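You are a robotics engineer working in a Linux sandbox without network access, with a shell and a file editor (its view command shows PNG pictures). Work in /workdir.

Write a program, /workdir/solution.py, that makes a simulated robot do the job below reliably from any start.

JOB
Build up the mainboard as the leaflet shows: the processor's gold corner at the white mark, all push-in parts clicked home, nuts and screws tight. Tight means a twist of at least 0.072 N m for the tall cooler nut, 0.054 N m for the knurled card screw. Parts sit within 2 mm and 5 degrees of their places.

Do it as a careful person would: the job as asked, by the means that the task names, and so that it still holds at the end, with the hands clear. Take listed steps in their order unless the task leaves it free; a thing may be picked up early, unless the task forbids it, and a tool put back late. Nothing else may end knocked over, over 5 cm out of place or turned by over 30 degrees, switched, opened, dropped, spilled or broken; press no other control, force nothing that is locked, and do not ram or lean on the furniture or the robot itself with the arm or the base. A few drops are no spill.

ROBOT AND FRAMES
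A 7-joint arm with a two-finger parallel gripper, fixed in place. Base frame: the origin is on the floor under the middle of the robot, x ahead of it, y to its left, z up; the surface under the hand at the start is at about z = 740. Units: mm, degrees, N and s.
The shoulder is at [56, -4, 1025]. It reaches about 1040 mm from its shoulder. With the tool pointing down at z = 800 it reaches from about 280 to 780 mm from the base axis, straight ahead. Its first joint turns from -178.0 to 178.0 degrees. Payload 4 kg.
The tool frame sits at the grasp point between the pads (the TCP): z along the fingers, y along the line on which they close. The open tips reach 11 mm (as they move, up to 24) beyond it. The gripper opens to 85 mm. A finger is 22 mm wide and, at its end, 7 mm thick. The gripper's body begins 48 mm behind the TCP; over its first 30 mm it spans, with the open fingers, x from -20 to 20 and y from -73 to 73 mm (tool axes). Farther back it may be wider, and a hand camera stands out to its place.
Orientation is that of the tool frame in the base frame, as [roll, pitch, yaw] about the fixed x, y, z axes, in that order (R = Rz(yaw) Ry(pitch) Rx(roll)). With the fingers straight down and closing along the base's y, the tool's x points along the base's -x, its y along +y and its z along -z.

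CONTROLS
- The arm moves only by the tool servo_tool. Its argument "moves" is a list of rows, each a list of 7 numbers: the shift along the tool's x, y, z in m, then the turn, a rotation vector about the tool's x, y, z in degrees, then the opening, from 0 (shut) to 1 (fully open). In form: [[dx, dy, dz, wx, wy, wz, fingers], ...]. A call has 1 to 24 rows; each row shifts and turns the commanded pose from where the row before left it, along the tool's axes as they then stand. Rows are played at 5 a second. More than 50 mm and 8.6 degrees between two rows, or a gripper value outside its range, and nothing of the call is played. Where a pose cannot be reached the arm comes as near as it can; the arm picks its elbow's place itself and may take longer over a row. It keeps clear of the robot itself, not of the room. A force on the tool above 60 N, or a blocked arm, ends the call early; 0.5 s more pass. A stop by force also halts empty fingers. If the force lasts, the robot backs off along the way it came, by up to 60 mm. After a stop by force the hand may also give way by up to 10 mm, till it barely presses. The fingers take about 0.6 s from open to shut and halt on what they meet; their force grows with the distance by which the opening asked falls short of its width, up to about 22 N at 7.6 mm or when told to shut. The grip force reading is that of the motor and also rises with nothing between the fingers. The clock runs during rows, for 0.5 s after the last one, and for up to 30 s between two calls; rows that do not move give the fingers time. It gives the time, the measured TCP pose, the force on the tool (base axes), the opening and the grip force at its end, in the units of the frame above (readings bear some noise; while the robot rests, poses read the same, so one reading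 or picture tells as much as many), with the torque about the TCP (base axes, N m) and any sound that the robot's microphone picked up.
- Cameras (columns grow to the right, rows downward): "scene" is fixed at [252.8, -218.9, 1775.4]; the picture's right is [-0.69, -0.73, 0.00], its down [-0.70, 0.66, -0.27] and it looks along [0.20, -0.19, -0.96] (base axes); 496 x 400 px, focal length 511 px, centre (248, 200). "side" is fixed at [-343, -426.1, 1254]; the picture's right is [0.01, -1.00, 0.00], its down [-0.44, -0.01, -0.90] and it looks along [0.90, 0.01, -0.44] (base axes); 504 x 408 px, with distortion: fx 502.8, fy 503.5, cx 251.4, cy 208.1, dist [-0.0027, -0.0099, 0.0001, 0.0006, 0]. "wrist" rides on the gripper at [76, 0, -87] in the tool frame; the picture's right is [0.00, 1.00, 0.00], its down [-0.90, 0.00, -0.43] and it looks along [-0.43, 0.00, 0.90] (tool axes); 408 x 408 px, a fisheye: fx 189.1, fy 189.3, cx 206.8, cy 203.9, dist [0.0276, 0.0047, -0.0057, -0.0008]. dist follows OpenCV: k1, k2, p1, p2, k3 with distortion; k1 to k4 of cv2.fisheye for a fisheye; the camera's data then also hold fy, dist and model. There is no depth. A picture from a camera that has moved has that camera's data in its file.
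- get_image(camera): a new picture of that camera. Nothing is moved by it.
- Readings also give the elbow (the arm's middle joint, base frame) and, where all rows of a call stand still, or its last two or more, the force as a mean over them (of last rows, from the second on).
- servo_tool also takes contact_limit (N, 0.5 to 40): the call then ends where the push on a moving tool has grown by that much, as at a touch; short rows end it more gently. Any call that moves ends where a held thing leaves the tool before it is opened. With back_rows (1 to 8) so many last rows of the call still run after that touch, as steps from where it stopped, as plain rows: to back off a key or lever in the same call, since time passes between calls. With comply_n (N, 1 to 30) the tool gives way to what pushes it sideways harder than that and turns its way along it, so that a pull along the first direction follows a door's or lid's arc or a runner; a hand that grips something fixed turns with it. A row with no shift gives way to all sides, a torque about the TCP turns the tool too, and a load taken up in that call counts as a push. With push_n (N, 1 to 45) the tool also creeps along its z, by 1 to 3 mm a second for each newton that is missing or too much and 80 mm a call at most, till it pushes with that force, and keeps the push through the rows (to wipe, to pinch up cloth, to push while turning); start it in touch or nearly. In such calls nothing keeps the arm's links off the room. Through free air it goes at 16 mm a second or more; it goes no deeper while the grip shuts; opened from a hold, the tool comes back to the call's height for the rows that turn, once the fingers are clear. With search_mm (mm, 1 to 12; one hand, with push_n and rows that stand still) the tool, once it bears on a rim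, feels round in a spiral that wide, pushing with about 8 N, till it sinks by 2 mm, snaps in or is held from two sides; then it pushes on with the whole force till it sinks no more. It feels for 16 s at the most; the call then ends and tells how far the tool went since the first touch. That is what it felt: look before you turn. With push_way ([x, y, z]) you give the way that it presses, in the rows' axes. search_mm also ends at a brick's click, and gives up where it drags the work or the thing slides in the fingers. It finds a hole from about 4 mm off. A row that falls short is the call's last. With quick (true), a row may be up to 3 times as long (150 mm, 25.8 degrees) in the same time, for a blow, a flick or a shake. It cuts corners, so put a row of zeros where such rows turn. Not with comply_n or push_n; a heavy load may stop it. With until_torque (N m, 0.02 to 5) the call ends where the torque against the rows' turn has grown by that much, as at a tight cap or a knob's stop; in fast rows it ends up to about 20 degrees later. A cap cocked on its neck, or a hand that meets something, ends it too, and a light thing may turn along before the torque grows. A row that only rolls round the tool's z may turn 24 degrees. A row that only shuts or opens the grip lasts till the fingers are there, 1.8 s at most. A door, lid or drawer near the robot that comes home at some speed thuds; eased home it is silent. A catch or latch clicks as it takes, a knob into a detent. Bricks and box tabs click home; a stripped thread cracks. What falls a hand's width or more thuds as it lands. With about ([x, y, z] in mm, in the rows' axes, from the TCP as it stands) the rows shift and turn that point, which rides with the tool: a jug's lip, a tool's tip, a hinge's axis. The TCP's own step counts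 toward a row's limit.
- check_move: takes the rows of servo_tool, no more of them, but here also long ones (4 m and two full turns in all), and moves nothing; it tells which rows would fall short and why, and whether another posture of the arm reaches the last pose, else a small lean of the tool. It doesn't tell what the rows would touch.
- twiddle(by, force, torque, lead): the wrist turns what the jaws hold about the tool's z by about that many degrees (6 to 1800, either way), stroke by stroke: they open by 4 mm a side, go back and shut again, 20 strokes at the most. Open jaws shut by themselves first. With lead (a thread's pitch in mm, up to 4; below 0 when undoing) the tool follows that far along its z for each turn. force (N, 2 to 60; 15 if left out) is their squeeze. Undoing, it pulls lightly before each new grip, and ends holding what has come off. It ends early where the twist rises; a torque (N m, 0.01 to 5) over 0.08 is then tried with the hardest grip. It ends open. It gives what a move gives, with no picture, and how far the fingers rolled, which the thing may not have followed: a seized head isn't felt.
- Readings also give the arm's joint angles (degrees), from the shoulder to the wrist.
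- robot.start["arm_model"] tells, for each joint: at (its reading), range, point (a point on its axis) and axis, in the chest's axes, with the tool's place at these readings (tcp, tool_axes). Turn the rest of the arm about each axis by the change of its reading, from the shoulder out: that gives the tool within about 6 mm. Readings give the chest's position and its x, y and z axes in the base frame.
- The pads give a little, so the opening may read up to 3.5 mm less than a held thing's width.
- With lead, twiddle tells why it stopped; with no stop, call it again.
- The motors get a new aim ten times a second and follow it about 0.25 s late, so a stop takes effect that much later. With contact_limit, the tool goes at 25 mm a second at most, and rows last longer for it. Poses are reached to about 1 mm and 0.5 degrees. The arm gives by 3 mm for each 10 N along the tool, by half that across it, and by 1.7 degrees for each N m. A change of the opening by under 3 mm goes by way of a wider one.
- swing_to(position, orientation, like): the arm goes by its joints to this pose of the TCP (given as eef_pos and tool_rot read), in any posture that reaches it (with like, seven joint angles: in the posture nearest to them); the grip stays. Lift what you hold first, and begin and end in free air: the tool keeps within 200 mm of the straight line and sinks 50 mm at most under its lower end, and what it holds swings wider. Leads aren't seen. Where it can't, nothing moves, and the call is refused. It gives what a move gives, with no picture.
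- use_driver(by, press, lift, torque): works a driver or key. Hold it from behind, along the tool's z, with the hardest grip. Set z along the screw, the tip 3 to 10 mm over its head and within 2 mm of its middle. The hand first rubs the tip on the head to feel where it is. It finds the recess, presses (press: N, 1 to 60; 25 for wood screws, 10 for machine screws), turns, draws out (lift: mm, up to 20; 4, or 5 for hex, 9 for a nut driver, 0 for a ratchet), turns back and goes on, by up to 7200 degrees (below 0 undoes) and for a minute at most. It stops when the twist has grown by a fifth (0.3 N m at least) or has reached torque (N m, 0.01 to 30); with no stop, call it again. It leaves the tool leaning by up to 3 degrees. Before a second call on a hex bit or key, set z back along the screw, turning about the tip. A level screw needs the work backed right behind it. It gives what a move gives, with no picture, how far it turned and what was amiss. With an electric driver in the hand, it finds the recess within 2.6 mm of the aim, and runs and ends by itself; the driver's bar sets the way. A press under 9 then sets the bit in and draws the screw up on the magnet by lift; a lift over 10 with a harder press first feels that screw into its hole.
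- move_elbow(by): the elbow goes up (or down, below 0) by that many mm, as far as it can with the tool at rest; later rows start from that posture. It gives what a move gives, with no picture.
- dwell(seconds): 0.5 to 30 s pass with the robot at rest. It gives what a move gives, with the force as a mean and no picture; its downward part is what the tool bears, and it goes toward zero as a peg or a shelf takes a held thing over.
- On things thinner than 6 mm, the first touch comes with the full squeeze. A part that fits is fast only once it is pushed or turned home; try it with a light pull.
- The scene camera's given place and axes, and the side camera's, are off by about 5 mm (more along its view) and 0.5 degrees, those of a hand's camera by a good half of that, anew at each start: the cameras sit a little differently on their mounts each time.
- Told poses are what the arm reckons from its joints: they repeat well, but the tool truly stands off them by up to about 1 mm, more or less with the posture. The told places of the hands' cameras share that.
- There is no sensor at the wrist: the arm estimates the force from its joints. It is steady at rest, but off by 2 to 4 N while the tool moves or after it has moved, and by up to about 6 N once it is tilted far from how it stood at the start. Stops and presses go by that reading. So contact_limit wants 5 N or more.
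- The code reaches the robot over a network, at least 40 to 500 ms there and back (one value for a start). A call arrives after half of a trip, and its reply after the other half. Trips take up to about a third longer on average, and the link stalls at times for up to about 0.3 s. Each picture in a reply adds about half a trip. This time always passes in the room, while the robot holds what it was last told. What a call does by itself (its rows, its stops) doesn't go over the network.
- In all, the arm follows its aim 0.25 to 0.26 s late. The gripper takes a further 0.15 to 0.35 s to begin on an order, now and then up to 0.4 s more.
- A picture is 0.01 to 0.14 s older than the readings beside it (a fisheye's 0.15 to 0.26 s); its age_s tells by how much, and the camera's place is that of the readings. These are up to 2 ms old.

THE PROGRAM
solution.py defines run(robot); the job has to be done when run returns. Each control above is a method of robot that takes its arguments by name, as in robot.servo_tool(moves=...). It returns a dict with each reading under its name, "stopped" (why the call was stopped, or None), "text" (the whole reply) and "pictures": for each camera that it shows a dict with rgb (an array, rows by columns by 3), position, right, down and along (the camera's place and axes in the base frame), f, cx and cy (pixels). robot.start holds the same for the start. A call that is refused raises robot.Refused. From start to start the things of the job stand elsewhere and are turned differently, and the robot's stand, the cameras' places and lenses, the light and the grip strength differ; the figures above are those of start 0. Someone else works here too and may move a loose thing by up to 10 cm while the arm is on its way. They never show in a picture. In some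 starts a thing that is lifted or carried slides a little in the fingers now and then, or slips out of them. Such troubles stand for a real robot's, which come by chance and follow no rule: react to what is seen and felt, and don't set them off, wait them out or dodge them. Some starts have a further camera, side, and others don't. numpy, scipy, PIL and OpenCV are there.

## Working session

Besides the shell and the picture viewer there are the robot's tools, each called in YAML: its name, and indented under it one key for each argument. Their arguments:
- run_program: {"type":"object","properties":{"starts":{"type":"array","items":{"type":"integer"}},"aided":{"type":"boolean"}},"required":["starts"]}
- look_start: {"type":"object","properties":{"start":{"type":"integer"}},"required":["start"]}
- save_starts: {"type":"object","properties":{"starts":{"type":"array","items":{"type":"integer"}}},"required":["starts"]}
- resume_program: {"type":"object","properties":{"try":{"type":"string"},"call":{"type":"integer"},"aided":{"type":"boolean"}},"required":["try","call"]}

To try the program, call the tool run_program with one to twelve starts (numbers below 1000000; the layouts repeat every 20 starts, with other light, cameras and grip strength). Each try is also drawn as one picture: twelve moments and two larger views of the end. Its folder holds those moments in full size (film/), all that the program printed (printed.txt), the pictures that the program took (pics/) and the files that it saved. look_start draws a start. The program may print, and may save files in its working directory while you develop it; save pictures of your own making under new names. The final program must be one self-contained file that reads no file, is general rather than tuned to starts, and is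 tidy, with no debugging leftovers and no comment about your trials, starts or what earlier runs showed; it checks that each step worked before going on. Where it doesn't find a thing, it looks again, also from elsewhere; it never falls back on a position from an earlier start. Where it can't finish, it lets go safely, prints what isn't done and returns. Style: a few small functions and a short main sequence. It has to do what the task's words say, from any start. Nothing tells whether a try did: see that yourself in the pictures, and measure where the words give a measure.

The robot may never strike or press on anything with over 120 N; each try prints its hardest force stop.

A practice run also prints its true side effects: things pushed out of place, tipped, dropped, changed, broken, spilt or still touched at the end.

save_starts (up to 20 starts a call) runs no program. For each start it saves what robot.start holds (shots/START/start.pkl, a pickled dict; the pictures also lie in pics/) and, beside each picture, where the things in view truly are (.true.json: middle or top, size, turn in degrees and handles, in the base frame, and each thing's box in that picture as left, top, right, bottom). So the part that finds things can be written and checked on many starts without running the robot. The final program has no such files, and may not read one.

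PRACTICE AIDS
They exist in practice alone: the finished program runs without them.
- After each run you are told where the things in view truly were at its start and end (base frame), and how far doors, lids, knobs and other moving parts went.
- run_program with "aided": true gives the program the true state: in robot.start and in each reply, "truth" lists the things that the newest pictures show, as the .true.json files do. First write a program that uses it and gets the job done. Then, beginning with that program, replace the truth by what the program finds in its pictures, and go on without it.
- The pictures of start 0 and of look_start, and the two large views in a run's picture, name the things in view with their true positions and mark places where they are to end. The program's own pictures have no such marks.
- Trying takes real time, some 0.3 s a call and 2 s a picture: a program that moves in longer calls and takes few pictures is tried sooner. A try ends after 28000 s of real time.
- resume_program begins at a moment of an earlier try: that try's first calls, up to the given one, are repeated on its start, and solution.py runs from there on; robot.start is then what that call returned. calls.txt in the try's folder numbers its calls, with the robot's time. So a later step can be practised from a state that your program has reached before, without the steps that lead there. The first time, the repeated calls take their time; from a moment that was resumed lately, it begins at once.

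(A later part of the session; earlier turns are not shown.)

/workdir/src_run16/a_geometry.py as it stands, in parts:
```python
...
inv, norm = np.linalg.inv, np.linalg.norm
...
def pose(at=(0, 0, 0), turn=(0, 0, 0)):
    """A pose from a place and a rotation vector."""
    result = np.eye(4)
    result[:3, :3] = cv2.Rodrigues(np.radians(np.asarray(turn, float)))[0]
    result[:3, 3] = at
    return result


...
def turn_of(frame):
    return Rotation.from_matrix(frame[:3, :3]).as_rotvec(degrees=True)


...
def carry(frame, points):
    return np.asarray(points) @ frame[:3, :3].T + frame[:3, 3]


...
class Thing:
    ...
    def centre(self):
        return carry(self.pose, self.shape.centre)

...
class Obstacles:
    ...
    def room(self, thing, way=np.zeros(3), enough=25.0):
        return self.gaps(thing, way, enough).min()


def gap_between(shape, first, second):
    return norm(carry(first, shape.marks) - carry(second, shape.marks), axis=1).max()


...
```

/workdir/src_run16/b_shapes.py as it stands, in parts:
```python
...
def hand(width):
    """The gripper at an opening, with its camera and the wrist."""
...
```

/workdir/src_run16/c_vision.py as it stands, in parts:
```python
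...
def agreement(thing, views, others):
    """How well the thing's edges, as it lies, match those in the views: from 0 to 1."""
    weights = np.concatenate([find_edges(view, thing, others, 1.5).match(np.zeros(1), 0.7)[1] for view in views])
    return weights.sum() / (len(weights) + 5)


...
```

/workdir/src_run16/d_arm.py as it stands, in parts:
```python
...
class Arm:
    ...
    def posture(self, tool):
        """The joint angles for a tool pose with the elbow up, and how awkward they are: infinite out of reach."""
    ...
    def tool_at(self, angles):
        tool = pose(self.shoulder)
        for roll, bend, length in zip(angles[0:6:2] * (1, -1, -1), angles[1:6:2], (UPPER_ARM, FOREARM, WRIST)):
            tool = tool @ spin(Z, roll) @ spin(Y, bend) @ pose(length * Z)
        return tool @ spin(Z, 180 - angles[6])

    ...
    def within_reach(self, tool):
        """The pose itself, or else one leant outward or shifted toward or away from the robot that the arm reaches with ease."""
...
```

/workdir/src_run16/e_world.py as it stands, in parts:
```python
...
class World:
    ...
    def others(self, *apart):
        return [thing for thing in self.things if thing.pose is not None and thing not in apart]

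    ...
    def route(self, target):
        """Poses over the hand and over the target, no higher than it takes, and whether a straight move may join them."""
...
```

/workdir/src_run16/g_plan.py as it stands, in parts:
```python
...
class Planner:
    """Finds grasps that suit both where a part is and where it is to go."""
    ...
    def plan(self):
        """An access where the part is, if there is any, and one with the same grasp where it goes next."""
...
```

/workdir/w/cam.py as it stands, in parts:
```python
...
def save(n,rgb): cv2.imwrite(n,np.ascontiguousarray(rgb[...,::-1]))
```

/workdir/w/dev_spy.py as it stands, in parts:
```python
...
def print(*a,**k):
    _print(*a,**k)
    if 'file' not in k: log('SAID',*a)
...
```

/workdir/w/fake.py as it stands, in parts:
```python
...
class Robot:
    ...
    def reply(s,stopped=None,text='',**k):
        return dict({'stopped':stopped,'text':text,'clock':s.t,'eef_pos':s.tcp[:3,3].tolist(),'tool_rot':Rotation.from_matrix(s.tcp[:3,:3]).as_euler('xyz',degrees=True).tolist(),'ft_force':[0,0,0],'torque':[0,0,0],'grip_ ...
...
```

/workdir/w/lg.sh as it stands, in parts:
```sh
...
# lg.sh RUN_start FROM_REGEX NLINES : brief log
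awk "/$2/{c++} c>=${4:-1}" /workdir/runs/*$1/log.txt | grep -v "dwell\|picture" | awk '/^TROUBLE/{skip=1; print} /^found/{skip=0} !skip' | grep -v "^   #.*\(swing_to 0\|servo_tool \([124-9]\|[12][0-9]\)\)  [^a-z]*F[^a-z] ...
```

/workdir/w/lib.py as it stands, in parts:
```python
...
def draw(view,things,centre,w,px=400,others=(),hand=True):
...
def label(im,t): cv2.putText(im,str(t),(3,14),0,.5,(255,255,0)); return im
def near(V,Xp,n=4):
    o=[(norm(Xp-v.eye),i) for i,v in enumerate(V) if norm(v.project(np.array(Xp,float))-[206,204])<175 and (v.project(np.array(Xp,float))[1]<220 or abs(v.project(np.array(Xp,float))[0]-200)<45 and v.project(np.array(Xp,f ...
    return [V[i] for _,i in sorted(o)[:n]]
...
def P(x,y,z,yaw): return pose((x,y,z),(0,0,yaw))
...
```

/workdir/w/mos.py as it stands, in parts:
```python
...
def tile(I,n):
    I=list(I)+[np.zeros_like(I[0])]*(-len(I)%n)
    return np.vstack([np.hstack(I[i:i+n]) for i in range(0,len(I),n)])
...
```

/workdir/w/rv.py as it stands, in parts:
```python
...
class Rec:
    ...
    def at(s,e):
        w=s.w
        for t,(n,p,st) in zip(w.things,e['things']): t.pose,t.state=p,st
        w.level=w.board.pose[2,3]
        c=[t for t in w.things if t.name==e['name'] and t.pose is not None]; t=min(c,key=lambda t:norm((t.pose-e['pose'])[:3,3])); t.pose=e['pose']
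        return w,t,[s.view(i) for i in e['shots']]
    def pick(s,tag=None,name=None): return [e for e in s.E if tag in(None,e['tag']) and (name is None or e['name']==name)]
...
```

```bash
cd /workdir; S() { sed 's/  */ /g; s/ Tz [-0-9.]*//; s/ j3 [-0-9]*//' | cut -c1-${1:-210}; }; grep -A14 "substrate table direct" runs/017_start103/log.txt | S; echo; grep -B3 -A3 "left the tool" runs/017_start108/log.txt | S;  grep -B2 -A2 "left the tool" runs/017_start114/log.txt | S
```

```text
LAB substrate table direct OK down 10.4 F20.2 | 0: w38.0 z10.7 | up w37.6
 #199 t290 servo_tool 4 [51.9 28.4 33.5] F [-4.5 13.6 39.2] w 37.2 stops so far: 1, the hardest at 62 N
 #200 t293 servo_tool 3 [51.9 27.7 32.3] F [-1.9 1.6 -3.8] w 46.8 stops so far: 1, the hardest at 62 N
 #201 t294 servo_tool 1 [52. 28.4 31. ] F [-3.3 10.5 24.6] w 50.0 stops so far: 1, the hardest at 62 N
 #202 t295 servo_tool 7 [53. 27.4 35.3] F [ 3.8 -4. -1.2] w 39.9 stops so far: 2, the hardest at 69 N | stopped in row 4: the force on the tool passed its limit at 69 N (the readings are from after the stop); t
LAB crash hin_reach(pose(60*Z)@part.pose@g.tool)); confirm(world,part,[world.snap()])
 ~~~~~~~~~~~~^^^^^^^^^^^^^^^^^^^^^^^^^^^^^^^^^^^^^^^^^^^^^^^
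 File "solution.py", line 1054, in travel
 raise Trouble('the arm did not get where it was sent')
<run_path>.Trouble: the arm did not get where it was sent

 #203 t296 dwell 0 [52.5 27.5 35.4] F [2.5 1.2 5.4] w 39.7 stops so far: 2, the hardest at 69 N
 #204 t298 servo_tool 4 [52.3 27.5 35.6] F [ 4.5 -7.5 -6.2] w 39.3 stops so far: 3, the hardest at 69 N | stopped in row 4: the arm was blocked (hand on something outside); the commanded pose is now the measure
 #205 t300 servo_tool 7 [53.6 28.2 35.4] F [ 6.7 5.6 -2.7] w 38.9 stops so far: 4, the hardest at 90 N | stopped in row 4: the force on the tool passed its limit at 90 N (the readings are from after the stop); 
LAB crash hin_reach(pose(60*Z)@part.pose@g.tool)); confirm(world,part,[world.snap()])

 #90 t140 servo_tool 3 [299.4 -34.9 50.2] F [0. 0.4 2.8] w 26.6 
 #91 t141 servo_tool 3 [299.8 -34.7 50.5] F [0.1 0.5 3.9] w 22.3 
 #92 t143 servo_tool 3 [300.7 -35.1 50.4] F [0.1 1.7 4.7] w 0.0 
 #93 t144 servo_tool 4 [298.5 -35.6 52. ] F [0.8 0.7 0.2] w 0.0 stopped in row 3: the held thing left the tool; the commanded pose is now the measured one
LAB lid 1.2 staged FAIL down 0.1 F1.2 | 33.5: w33.1 z-0.1 | 30: w30.2 z0.8 | 26.5: w26.6 z2.0 | 22: w22.3 z2.3 | 0: w0.0 z2.2 | up w0.0
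 #94 t146 servo_tool 3 [298.5 -35.4 96.3] F [-0.3 0.9 -1.3] w 42.1 
 #95 t147 dwell 0 [298.5 -35.6 95.8] F [-0.3 0.7 -1.7] w 42.1 
--
 #158 t240 servo_tool 1 [52.4 28.7 53.8] F [-0.6 -0.1 -0.4] w 34.9 
 #159 t241 servo_tool 4 [51.9 29.1 43.4] F [-0.6 1. 5.7] w 34.9 
 #160 t244 servo_tool 3 [53. 29. 45.8] F [-0.8 2.7 9.4] w 0.0 
 #161 t245 servo_tool 4 [52.3 27.9 48.4] F [1.5 0.4 0.4] w 0.0 stopped in row 4: the held thing left the tool; the commanded pose is now the measured one
LAB lid preload socket FAIL down 2.0 F6.1 | 0: w0.0 z4.4 | up w0.0
 #162 t246 servo_tool 3 [52.3 27.8 93.6] F [ 0.4 -0.6 -1.3] w 34.9 
 #163 t248 dwell 0 [52.2 27.7 93.4] F [-0.3 -0.5 -0.3] w 34.9 
--
 #169 t254 servo_tool 2 [52.6 29. 43.2] F [-0.4 4.1 11.6] w 36.0 
 #170 t256 dwell 0 [52.6 29. 43.2] F [-0.3 3.8 12. ] w 36.0 
 #171 t258 servo_tool 5 [52.8 30.7 42.5] F [-5.2 9.3 41.4] w 39.2 
 #172 t259 servo_tool 3 [53. 30.3 45.9] F [-0.9 2.4 6.4] w 0.0 stopped in row 1: the held thing left the tool; the commanded pose is now the measured one
LAB crash self.read(self.robot.servo_tool(moves=rows[first:first + 24], **options))
 ~~~~~~~~~^^^^^^^^^^^^^^^^^^^^^^^^^^^^^^^^^^^^^^^^^^^^^^^^^^^^^^^^^^^^^^^^
 File "solution.py", line 870, in read
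--
<run_path>.Trouble: the part slipped out of the hand

 #173 t260 dwell 0 [53. 30.3 45.9] F [-0.7 2.2 6.1] w 0.0 
 #174 t262 servo_tool 3 [53.9 34.4 81.1] F [ 1.9 -2.2 5.4] w 0.0 stopped in row 3: the held thing left the tool; the commanded pose is now the measured one
 #76 t110 servo_tool 3 [339.8 -37.4 49.7] F [ 0.7 -0.7 6.3] w 21.8 
 #77 t112 servo_tool 3 [340.7 -37.3 49.8] F [-0.1 -1.2 6.9] w 0.0 
 #78 t113 servo_tool 4 [339. -38. 51.8] F [-1.5 -2.5 2.7] w 0.0 stopped in row 3: the held thing left the tool; the commanded pose is now the measured one
LAB lid 1.9 staged FAIL down 0.0 F3.2 | 33.5: w34.0 z0.0 | 30: w29.9 z1.2 | 26.5: w25.8 z1.9 | 22: w21.8 z2.2 | 0: w0.0 z2.3 | up w0.0
 #79 t114 servo_tool 3 [338.9 -38. 98.5] F [-1.4 -2. 2.8] w 41.5 
--
 #91 t127 servo_tool 3 [340.1 -38.1 47.8] F [-1.3 -2.3 0.9] w 29.9 
 #92 t128 servo_tool 3 [340.3 -37.8 48.9] F [-2.8 -0.1 3.5] w 26.5 
 #93 t130 servo_tool 3 [340.2 -35.8 49.8] F [-2.8 -0.3 3.7] w 22.4 stopped in row 3: the held thing left the tool; the commanded pose is now the measured one
LAB crash self.read(self.robot.servo_tool(moves=rows[first:first + 24], **options))
 ~~~~~~~~~^^^^^^^^^^^^^^^^^^^^^^^^^^^^^^^^^^^^^^^^^^^^^^^^^^^^^^^^^^^^^^^^
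--
 #160 t220 servo_tool 3 [176.5 -79.3 40.1] F [ 0.3 -0.1 1.5] w 20.1 
LAB cell table -1 OK down 0.9 F-0.2 | 23: w23.5 z0.9 | 19.5: w20.1 z0.9 | 16: w20.1 z1.1 | 12: w20.1 z1.1 | 0: w20.1 z1.1 | up w20.1
 #161 t222 servo_tool 4 [176.6 -79.4 34.1] F [-0.5 -0.9 2.6] w 0.0 stopped in row 3: the held thing left the tool; the commanded pose is now the measured one
LAB crash self.read(self.robot.servo_tool(moves=rows[first:first + 24], **options))
 ~~~~~~~~~^^^^^^^^^^^^^^^^^^^^^^^^^^^^^^^^^^^^^^^^^^^^^^^^^^^^^^^^^^^^^^^^
--
 #204 t285 servo_tool 4 [ 400.5 -147.4 26.4] F [-0.6 -0.1 5.6] w 40.1 
 #205 t287 servo_tool 3 [ 401.6 -147.2 27.8] F [-2.7 -1.5 8. ] w 0.0 
 #206 t288 servo_tool 4 [ 399.9 -147.7 28.9] F [-1.5 -3.1 0.7] w 0.0 stopped in row 4: the held thing left the tool; the commanded pose is now the measured one
LAB memory table 0 FAIL down 2.4 F3.6 | 0: w0.0 z3.8 | up w0.0
 #207 t289 servo_tool 3 [ 399.7 -147.6 74.9] F [-0.3 -1.8 1.9] w 40.1 
```

```bash
cd /workdir; S() { sed 's/  */ /g; s/ Tz [-0-9.]*//; s/ j3 [-0-9]*//' | cut -c1-${1:-150}; }; for s in 103 109; do awk '/^FLIP/{f=1} f&&/^DONE|^PLAN regul/{print;exit} f' runs/016_start$s/log.txt | grep "^PLAN\|SAID\|snap\|pop\|INSTALL\|DONE\|^found\|^held" | S; done; echo; awk '/^PLAN coin/{f=1} f&&/^TROUBLE/{print;exit} f' runs/016_start108/log.txt | tail -22 | S 170; cat > w/t7.py <<'E'
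from rv import *
for n in (103,109,108,114,113):
    R=Rec('016_start%d'%n); seq=[]
    for s in R.d['shots']:
        for x in s[2] or []:
            if x['name']=='coin cell' and (not seq or seq[-1]!=(x['tilt'],round(x['centre'][2]))): seq.append((x['tilt'],round(x['centre'][2])))
    print(n,seq)
E
cd w; python3 t7.py
```

```text
PLAN coin cell [227.2 -14.2 22.5] up [-0.0, -0.0, -1.0] -> [ 215.9 -220. 1.6] cost 0.7+0.4+2.5 w20.0 z [-0.0, 0.0, -1.0] out 0 [] cpu 8
PLAN coin cell [225.2 -18.5 20.8] up [-0.0, -0.0, -1.0] -> [ 222.4 -220. 1.6] cost 0.7+0.8+2.5 w20.0 z [-0.0, 0.0, -1.0] out 0 [] cpu 3
held coin cell slide 0.3 q0.28 [-0.1 0.2 0.2] [-0. 0. -0.]
PLAN coin cell [ 221.9 -218.4 1.7] up [0.0, 0.0, -1.0] -> [ 216.3 -220. 1.6] cost 2.0+4.0+1.1 w3.2 z [0.0, 1.0, -0.0] out 0 [] cpu 17
SAID the coin cell is not where it was; looking again
found coin cell [ 222.1 -219.1 1. ] [0.07, -0.22, 0.97] mark 89 pics 2 cpu 1 TRUE [([222.0, -219.0, 2.0], 0)]
PLAN coin cell [ 222.1 -219.1 3.8] up [0.07, -0.22, 0.97] -> seat cost 0.7+2.9+2.3 w20.0 z [0.1, 0.21, -0.97] out 0 [] cpu 0
SAID the hand missed the coin cell; looking again
found coin cell [ 221.8 -218.6 0.8] [0.1, -0.18, 0.98] mark 107 pics 2 cpu 1 TRUE [([221.0, -218.0, 2.0], 0)]
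PLAN coin cell [ 221.8 -218.6 3.7] up [0.1, -0.18, 0.98] -> seat cost 0.0+1.6+2.3 w20.0 z [-0.03, 0.2, -0.98] out 0 [] cpu 0
SAID the hand missed the coin cell; looking again
found coin cell [ 222.2 -216.3 0.5] [0.02, 0.01, 1.0] mark 146 pics 2 cpu 1 TRUE [([222.0, -216.0, 2.0], 0)]
PLAN coin cell [ 222.2 -216.3 1.9] up [0.02, 0.01, 1.0] -> seat cost 0.7+5.8+2.3 w20.0 z [-0.02, 0.01, -1.0] out 0 [] cpu 0
held coin cell slide 0.2 q0.21 [-0.2 -0.1 -0. ] [ 0. 0. -0.]
INSTALL coin cell seat tool at [ -97.8 -104. 40.9] z [-0.01, -0.0, -1.0]
 #435 t828 servo_tool 6 {'push_n': 10, 'search_mm': 4} [ -98. -104.2 37.5] F [-0.2 -1.7 0.3] w 19.5 the tool went since the first touch: [-0.2, 0.2, -
DONE coin cell t832
PLAN coin cell [244.9 -23.5 22.6] up [-0.0, -0.01, -1.0] -> [ 210.5 -219.3 1.6] cost 0.7+0.4+2.5 w20.0 z [-0.0, 0.01, -1.0] out 0 [] cpu 10
held coin cell slide 1.0 q0.27 [-1. -0.1 -0.3] [-0. 0. -0.]
PLAN coin cell [ 210.8 -218.1 1.6] up [0.0, -0.0, -1.0] -> [ 204.9 -219.3 1.6] cost 2.0+4.0+1.1 w3.2 z [-0.0, 1.0, 0.0] out 0 [] cpu 3
SAID the coin cell is not where it was; looking again
found coin cell [ 211.4 -219. 0.6] [0.05, -0.2, 0.98] mark 68 pics 2 cpu 1 TRUE [([211.0, -218.0, 2.0], 0)]
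PLAN coin cell [ 211.4 -219. 3.6] up [0.05, -0.2, 0.98] -> seat cost 0.0+0.9+2.3 w20.0 z [-0.11, 0.18, -0.98] out 0 [] cpu 0
SAID the hand missed the coin cell; looking again
found coin cell [ 211.4 -219.2 0.8] [0.21, -0.0, 0.98] mark 77 pics 2 cpu 1 TRUE [([211.0, -218.0, 2.0], 0)]
PLAN coin cell [ 211.4 -219.2 3.6] up [0.21, -0.0, 0.98] -> seat cost 0.7+2.5+2.3 w20.0 z [-0.09, 0.19, -0.98] out 0 [] cpu 0
SAID the hand missed the coin cell; looking again
found coin cell [ 210.6 -217.5 0.3] [0.2, -0.02, 0.98] mark 85 pics 2 cpu 1 TRUE [([210.0, -216.0, 2.0], 0)]
PLAN coin cell [ 210.6 -217.4 3.6] up [0.2, -0.02, 0.98] -> seat cost 0.7+5.0+2.3 w20.0 z [-0.07, 0.19, -0.98] out 0 [] cpu 0
held coin cell slide 0.1 q0.27 [ 0. 0.1 -0. ] [-0. -0. 0.]
INSTALL coin cell seat tool at [ -98.3 -104.2 41.9] z [0.01, -0.0, -1.0]
 #451 t851 servo_tool 1 {'contact_limit': 6} [ -98. -103.7 41.7] F [ 0.2 -2.9 -0.1] w 14.7 heard: snap | stopped in row 1: contact
DONE coin cell t856

 #258 t536 servo_tool 1 [ -94.3 -101. 51.3] F [-1.3 2.2 0.4] w 20.2 
INSTALL coin cell seat tool at [ -94.8 -101.2 45. ] z [-0.01, -0.01, -1.0]
 #259 t537 servo_tool 1 {'contact_limit': 6} [ -95.2 -101.7 42.1] F [-0.1 1.4 0.9] w 20.2 stopped in row 1: contact
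 #260 t554 servo_tool 6 {'push_n': 10, 'search_mm': 4} [ -88.4 -104.2 39.6] F [-0.3 3.4 9.4] w 20.2 the tool went since the first touch: [-6.5, -2.9, -2.6]
 #261 t556 servo_tool 6 {'push_n': 10} [ -87.6 -103.5 39.6] F [-1.8 4.2 11.3] w 20.2 
 #262 t558 dwell 0 [ -87.5 -103.2 39.5] F [-1.2 3.9 11.8] w 20.2 
 #263 t559 servo_tool 1 [ -87.3 -103.4 39.7] F [-0.7 0.2 2.5] w 20.2 
entered True
 #264 t561 servo_tool 3 [ -86.9 -103.9 38.8] F [-2.1 0.2 0.7] w 32.4 
 #265 t562 servo_tool 1 [ -87.1 -102.7 74.3] F [0.5 0.7 0. ] w 32.0 
 #266 t565 servo_tool 8 [ -97.7 -104.4 51.6] F [-0.5 0.1 -0.6] w 0.0 
 #267 t567 dwell 0 [ -97.9 -104.3 51.8] F [-0.1 -0.1 -0.6] w 0.0 
 #268 t568 servo_tool 1 [ -98.2 -104.3 56.3] F [-0.9 0.9 -2.4] w 0.0 
 #269 t570 servo_tool 1 {'contact_limit': 6} [ -97.9 -103.4 43.4] F [1.6 0.7 1.1] w 0.0 stopped in row 1: contact
 #270 t572 servo_tool 6 {'push_n': 15} [ -98.3 -102.6 42.1] F [ 1.4 1.8 13.1] w 0.0 
 #271 t574 servo_tool 6 {'push_n': 28} [ -98.7 -101. 41.4] F [ 0. 3.2 27.7] w 0.0 
 #272 t576 servo_tool 6 {'push_n': 42} [-99.2 -98.9 41. ] F [-1.8 2.7 41.7] w 0.0 
 #273 t578 servo_tool 1 [ -98.2 -102. 42.7] F [ 2.9 -1.1 2.1] w 0.0 
SAID the coin cell did not go home; looking again
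 #274 t579 dwell 0 [ -98.3 -103. 42.5] F [ 1.7 -0.5 2.8] w 0.0 
 #275 t580 servo_tool 3 [ -98.2 -103.1 172.3] F [-1.5 1.4 -0.6] w 0.0 
TROUBLE coin cell
103 [(0, 763), (0, 768), (0, 742), (1, 782), (0, 756)]
109 [(0, 763), (4, 769), (0, 742), (12, 780), (0, 756)]
108 [(0, 763), (2, 782), (2, 785), (0, 759), (13, 744), (12, 744), (10, 743), (0, 742)]
114 [(0, 763), (0, 759), (26, 756), (0, 745)]
113 [(0, 763), (23, 756), (33, 750)]
```

```bash
cd /workdir
cd w; export OMP_NUM_THREADS=1 OPENBLAS_NUM_THREADS=1; cat > t7.py <<'E'
from rv import *
T=[]
for n in (108,109,113,103,104,117):
    R=Rec('016_start%d'%n)
    for e in R.pick('held'):
        w,t,V=R.at(e); b=V[0].hand.pose@e['before']; g=gap_between(t.shape,t.pose,b)
        if g>2.5:
            print(n,t.name,round(g,1),carry(inv(V[0].hand.pose),t.centre())-carry(e['before'],t.shape.centre),turn_of(inv(V[0].hand.pose)@t.pose@inv(e['before'])),'q before %.2f after %.2f'%(agreement(t.at(b),V,w.others(t)),agreement(t,V,w.others(t))))
            T+=[label(draw(V[0],[x],t.centre(),2.2*t.shape.radius+25,250,w.others(t)),f'{n} {k}') for k,x in(('before',t.at(b)),('after',t))]
save('t.png',tile(T,4))
E
python3 t7.py
```

```text
108 coin cell 5.7 [-4.5  -0.36  3.28] [ 0.02  0.89 -0.  ] q before 0.09 after 0.30
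108 regulator sink 2.7 [-0.38  0.16  0.64] [-0.41  6.07  0.48] q before 0.06 after 0.23
108 chipset sink 5.7 [-4.82 -0.07 -2.56] [ 0.1   3.62 -0.23] q before 0.09 after 0.36
108 chipset sink 5.4 [-0.23 -0.07  4.52] [ 0.02 -4.39 -0.15] q before 0.02 after 0.22
113 chipset sink 277.1 [  83.71 -255.97   36.37] [ -0.15  -0.08 -28.02] q before 0.06 after 0.00
117 regulator sink 3.8 [1.08 0.25 3.36] [ 0.01  1.65 -0.15] q before 0.06 after 0.28
```

View /workdir/w/t.png

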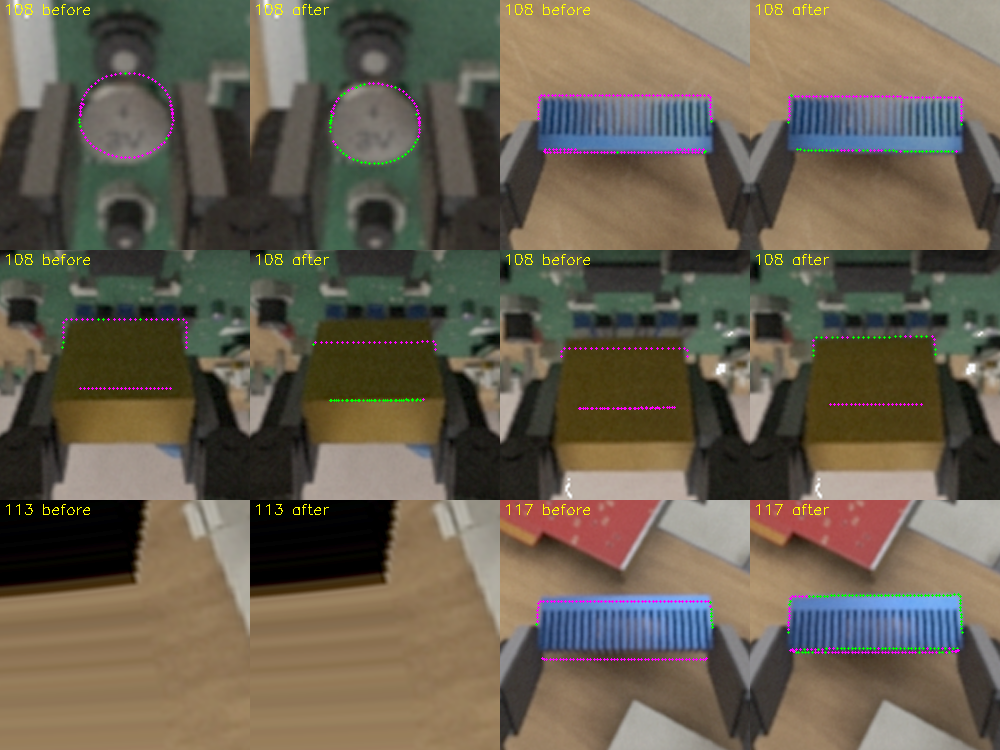

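```bash
cd /workdir/w; export OMP_NUM_THREADS=1 OPENBLAS_NUM_THREADS=1; grep -n "^ *#75[0-2] " ../runs/016_start109/log.txt | cut -c1-250; cat > t7.py <<'E'
from rv import *
R=Rec('016_start109')
e=[e for e in R.pick('confirm','chipset sink') if e['shots']==[137]][0]; w,t,V=R.at(e); arm=w.arm
pick,put=Planner(w,t,w.board.pose@P(*t.kind.seats[0])).plan()
print(pick.tool,put.tool)
arm.aim=arm.tcp=pose(25*Z)@pick.tool; arm.width=35; arm.reply=dict(arm.reply); arm.reply['joint angles']=arm.posture(arm.aim)[0]; w.held=t,inv(pick.grasp.tool)
tg=arm.within_reach(pose(24*Z)@put.tool); s,en,st=w.route(tg); B=inv(w.board.pose)
print(st,arm.posture(s)[0],arm.posture(en)[0],R.d['shots'][137][1]['joint angles'])
for a in np.linspace(arm.posture(s)[0],arm.posture(en)[0],9): T=arm.tool_at(a); print(carry(B,T[:3,3]),w.room([T]))
R=Rec('016_start113'); T=[]
for e in R.pick('again','coin cell')[1:2]:
    w,t,V=R.at(e); c=carry(w.board.pose,(-28,-126,11))
    for v in near(V,c,4): T.append(draw(v,[],c,70,250))
R=Rec('016_start114')
for e in R.pick('again','nut')[:1]:
    w,t,V=R.at(e)
    for v in near(V,t.centre(),4): T.append(draw(v,[t],t.centre(),100,250,w.others(t)))
save('t.png',tile(T,4))
E
python3 t7.py
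```

```text
853:   #750 t1440 servo_tool 1  [-320.4    3.3   92.5] F [-0.8  0.1 -0.5] Tz -0.32 w 34.8 j3 -55 
854:   #751 t1443 swing_to 0  [-186.2  -43.6   53.6] F [14.5  3.4 23.2] Tz 0.12 w 35.2 j3 -27 
855:   #752 t1445 swing_to 0  [-173.5  -63.6   60.7] F [-4.9 -2.6 -1.7] Tz -0.49 w 0.0 j3 -22 stopped: the held thing left the tool; the commanded pose is now the measured one
[[   0.55    0.65    0.53  515.77]
 [   0.47   -0.76    0.45 -204.  ]
 [   0.69   -0.     -0.72  767.11]
 [   0.      0.      0.      1.  ]] [[  -0.47   -0.71    0.53  288.99]
 [  -0.47    0.71    0.52 -337.1 ]
 [  -0.74   -0.     -0.67  782.63]
 [   0.      0.      0.      1.  ]]
True [-49.58  44.22   0.   105.5  -62.17  51.68 139.97] [-82.47  49.68   0.    94.74 -38.    73.62 -28.81] [-84.9, 60.8, -54.2, 103.8, 3.0, 31.3, 88.8]
[-320.66    3.75   92.04] 25.0
[-289.68    5.4    92.44] 25.0
[-257.93    4.3    92.69] 25.0
[-225.68    0.38   92.85] 25.0
[-193.18   -6.4    92.97] 25.0
[-160.7   -16.05   93.11] 21.272706734421007
[-128.51  -28.56   93.33] 25.0
[-96.87 -43.89  93.69] 25.0
[-66.06 -61.99  94.27] 25.0
```

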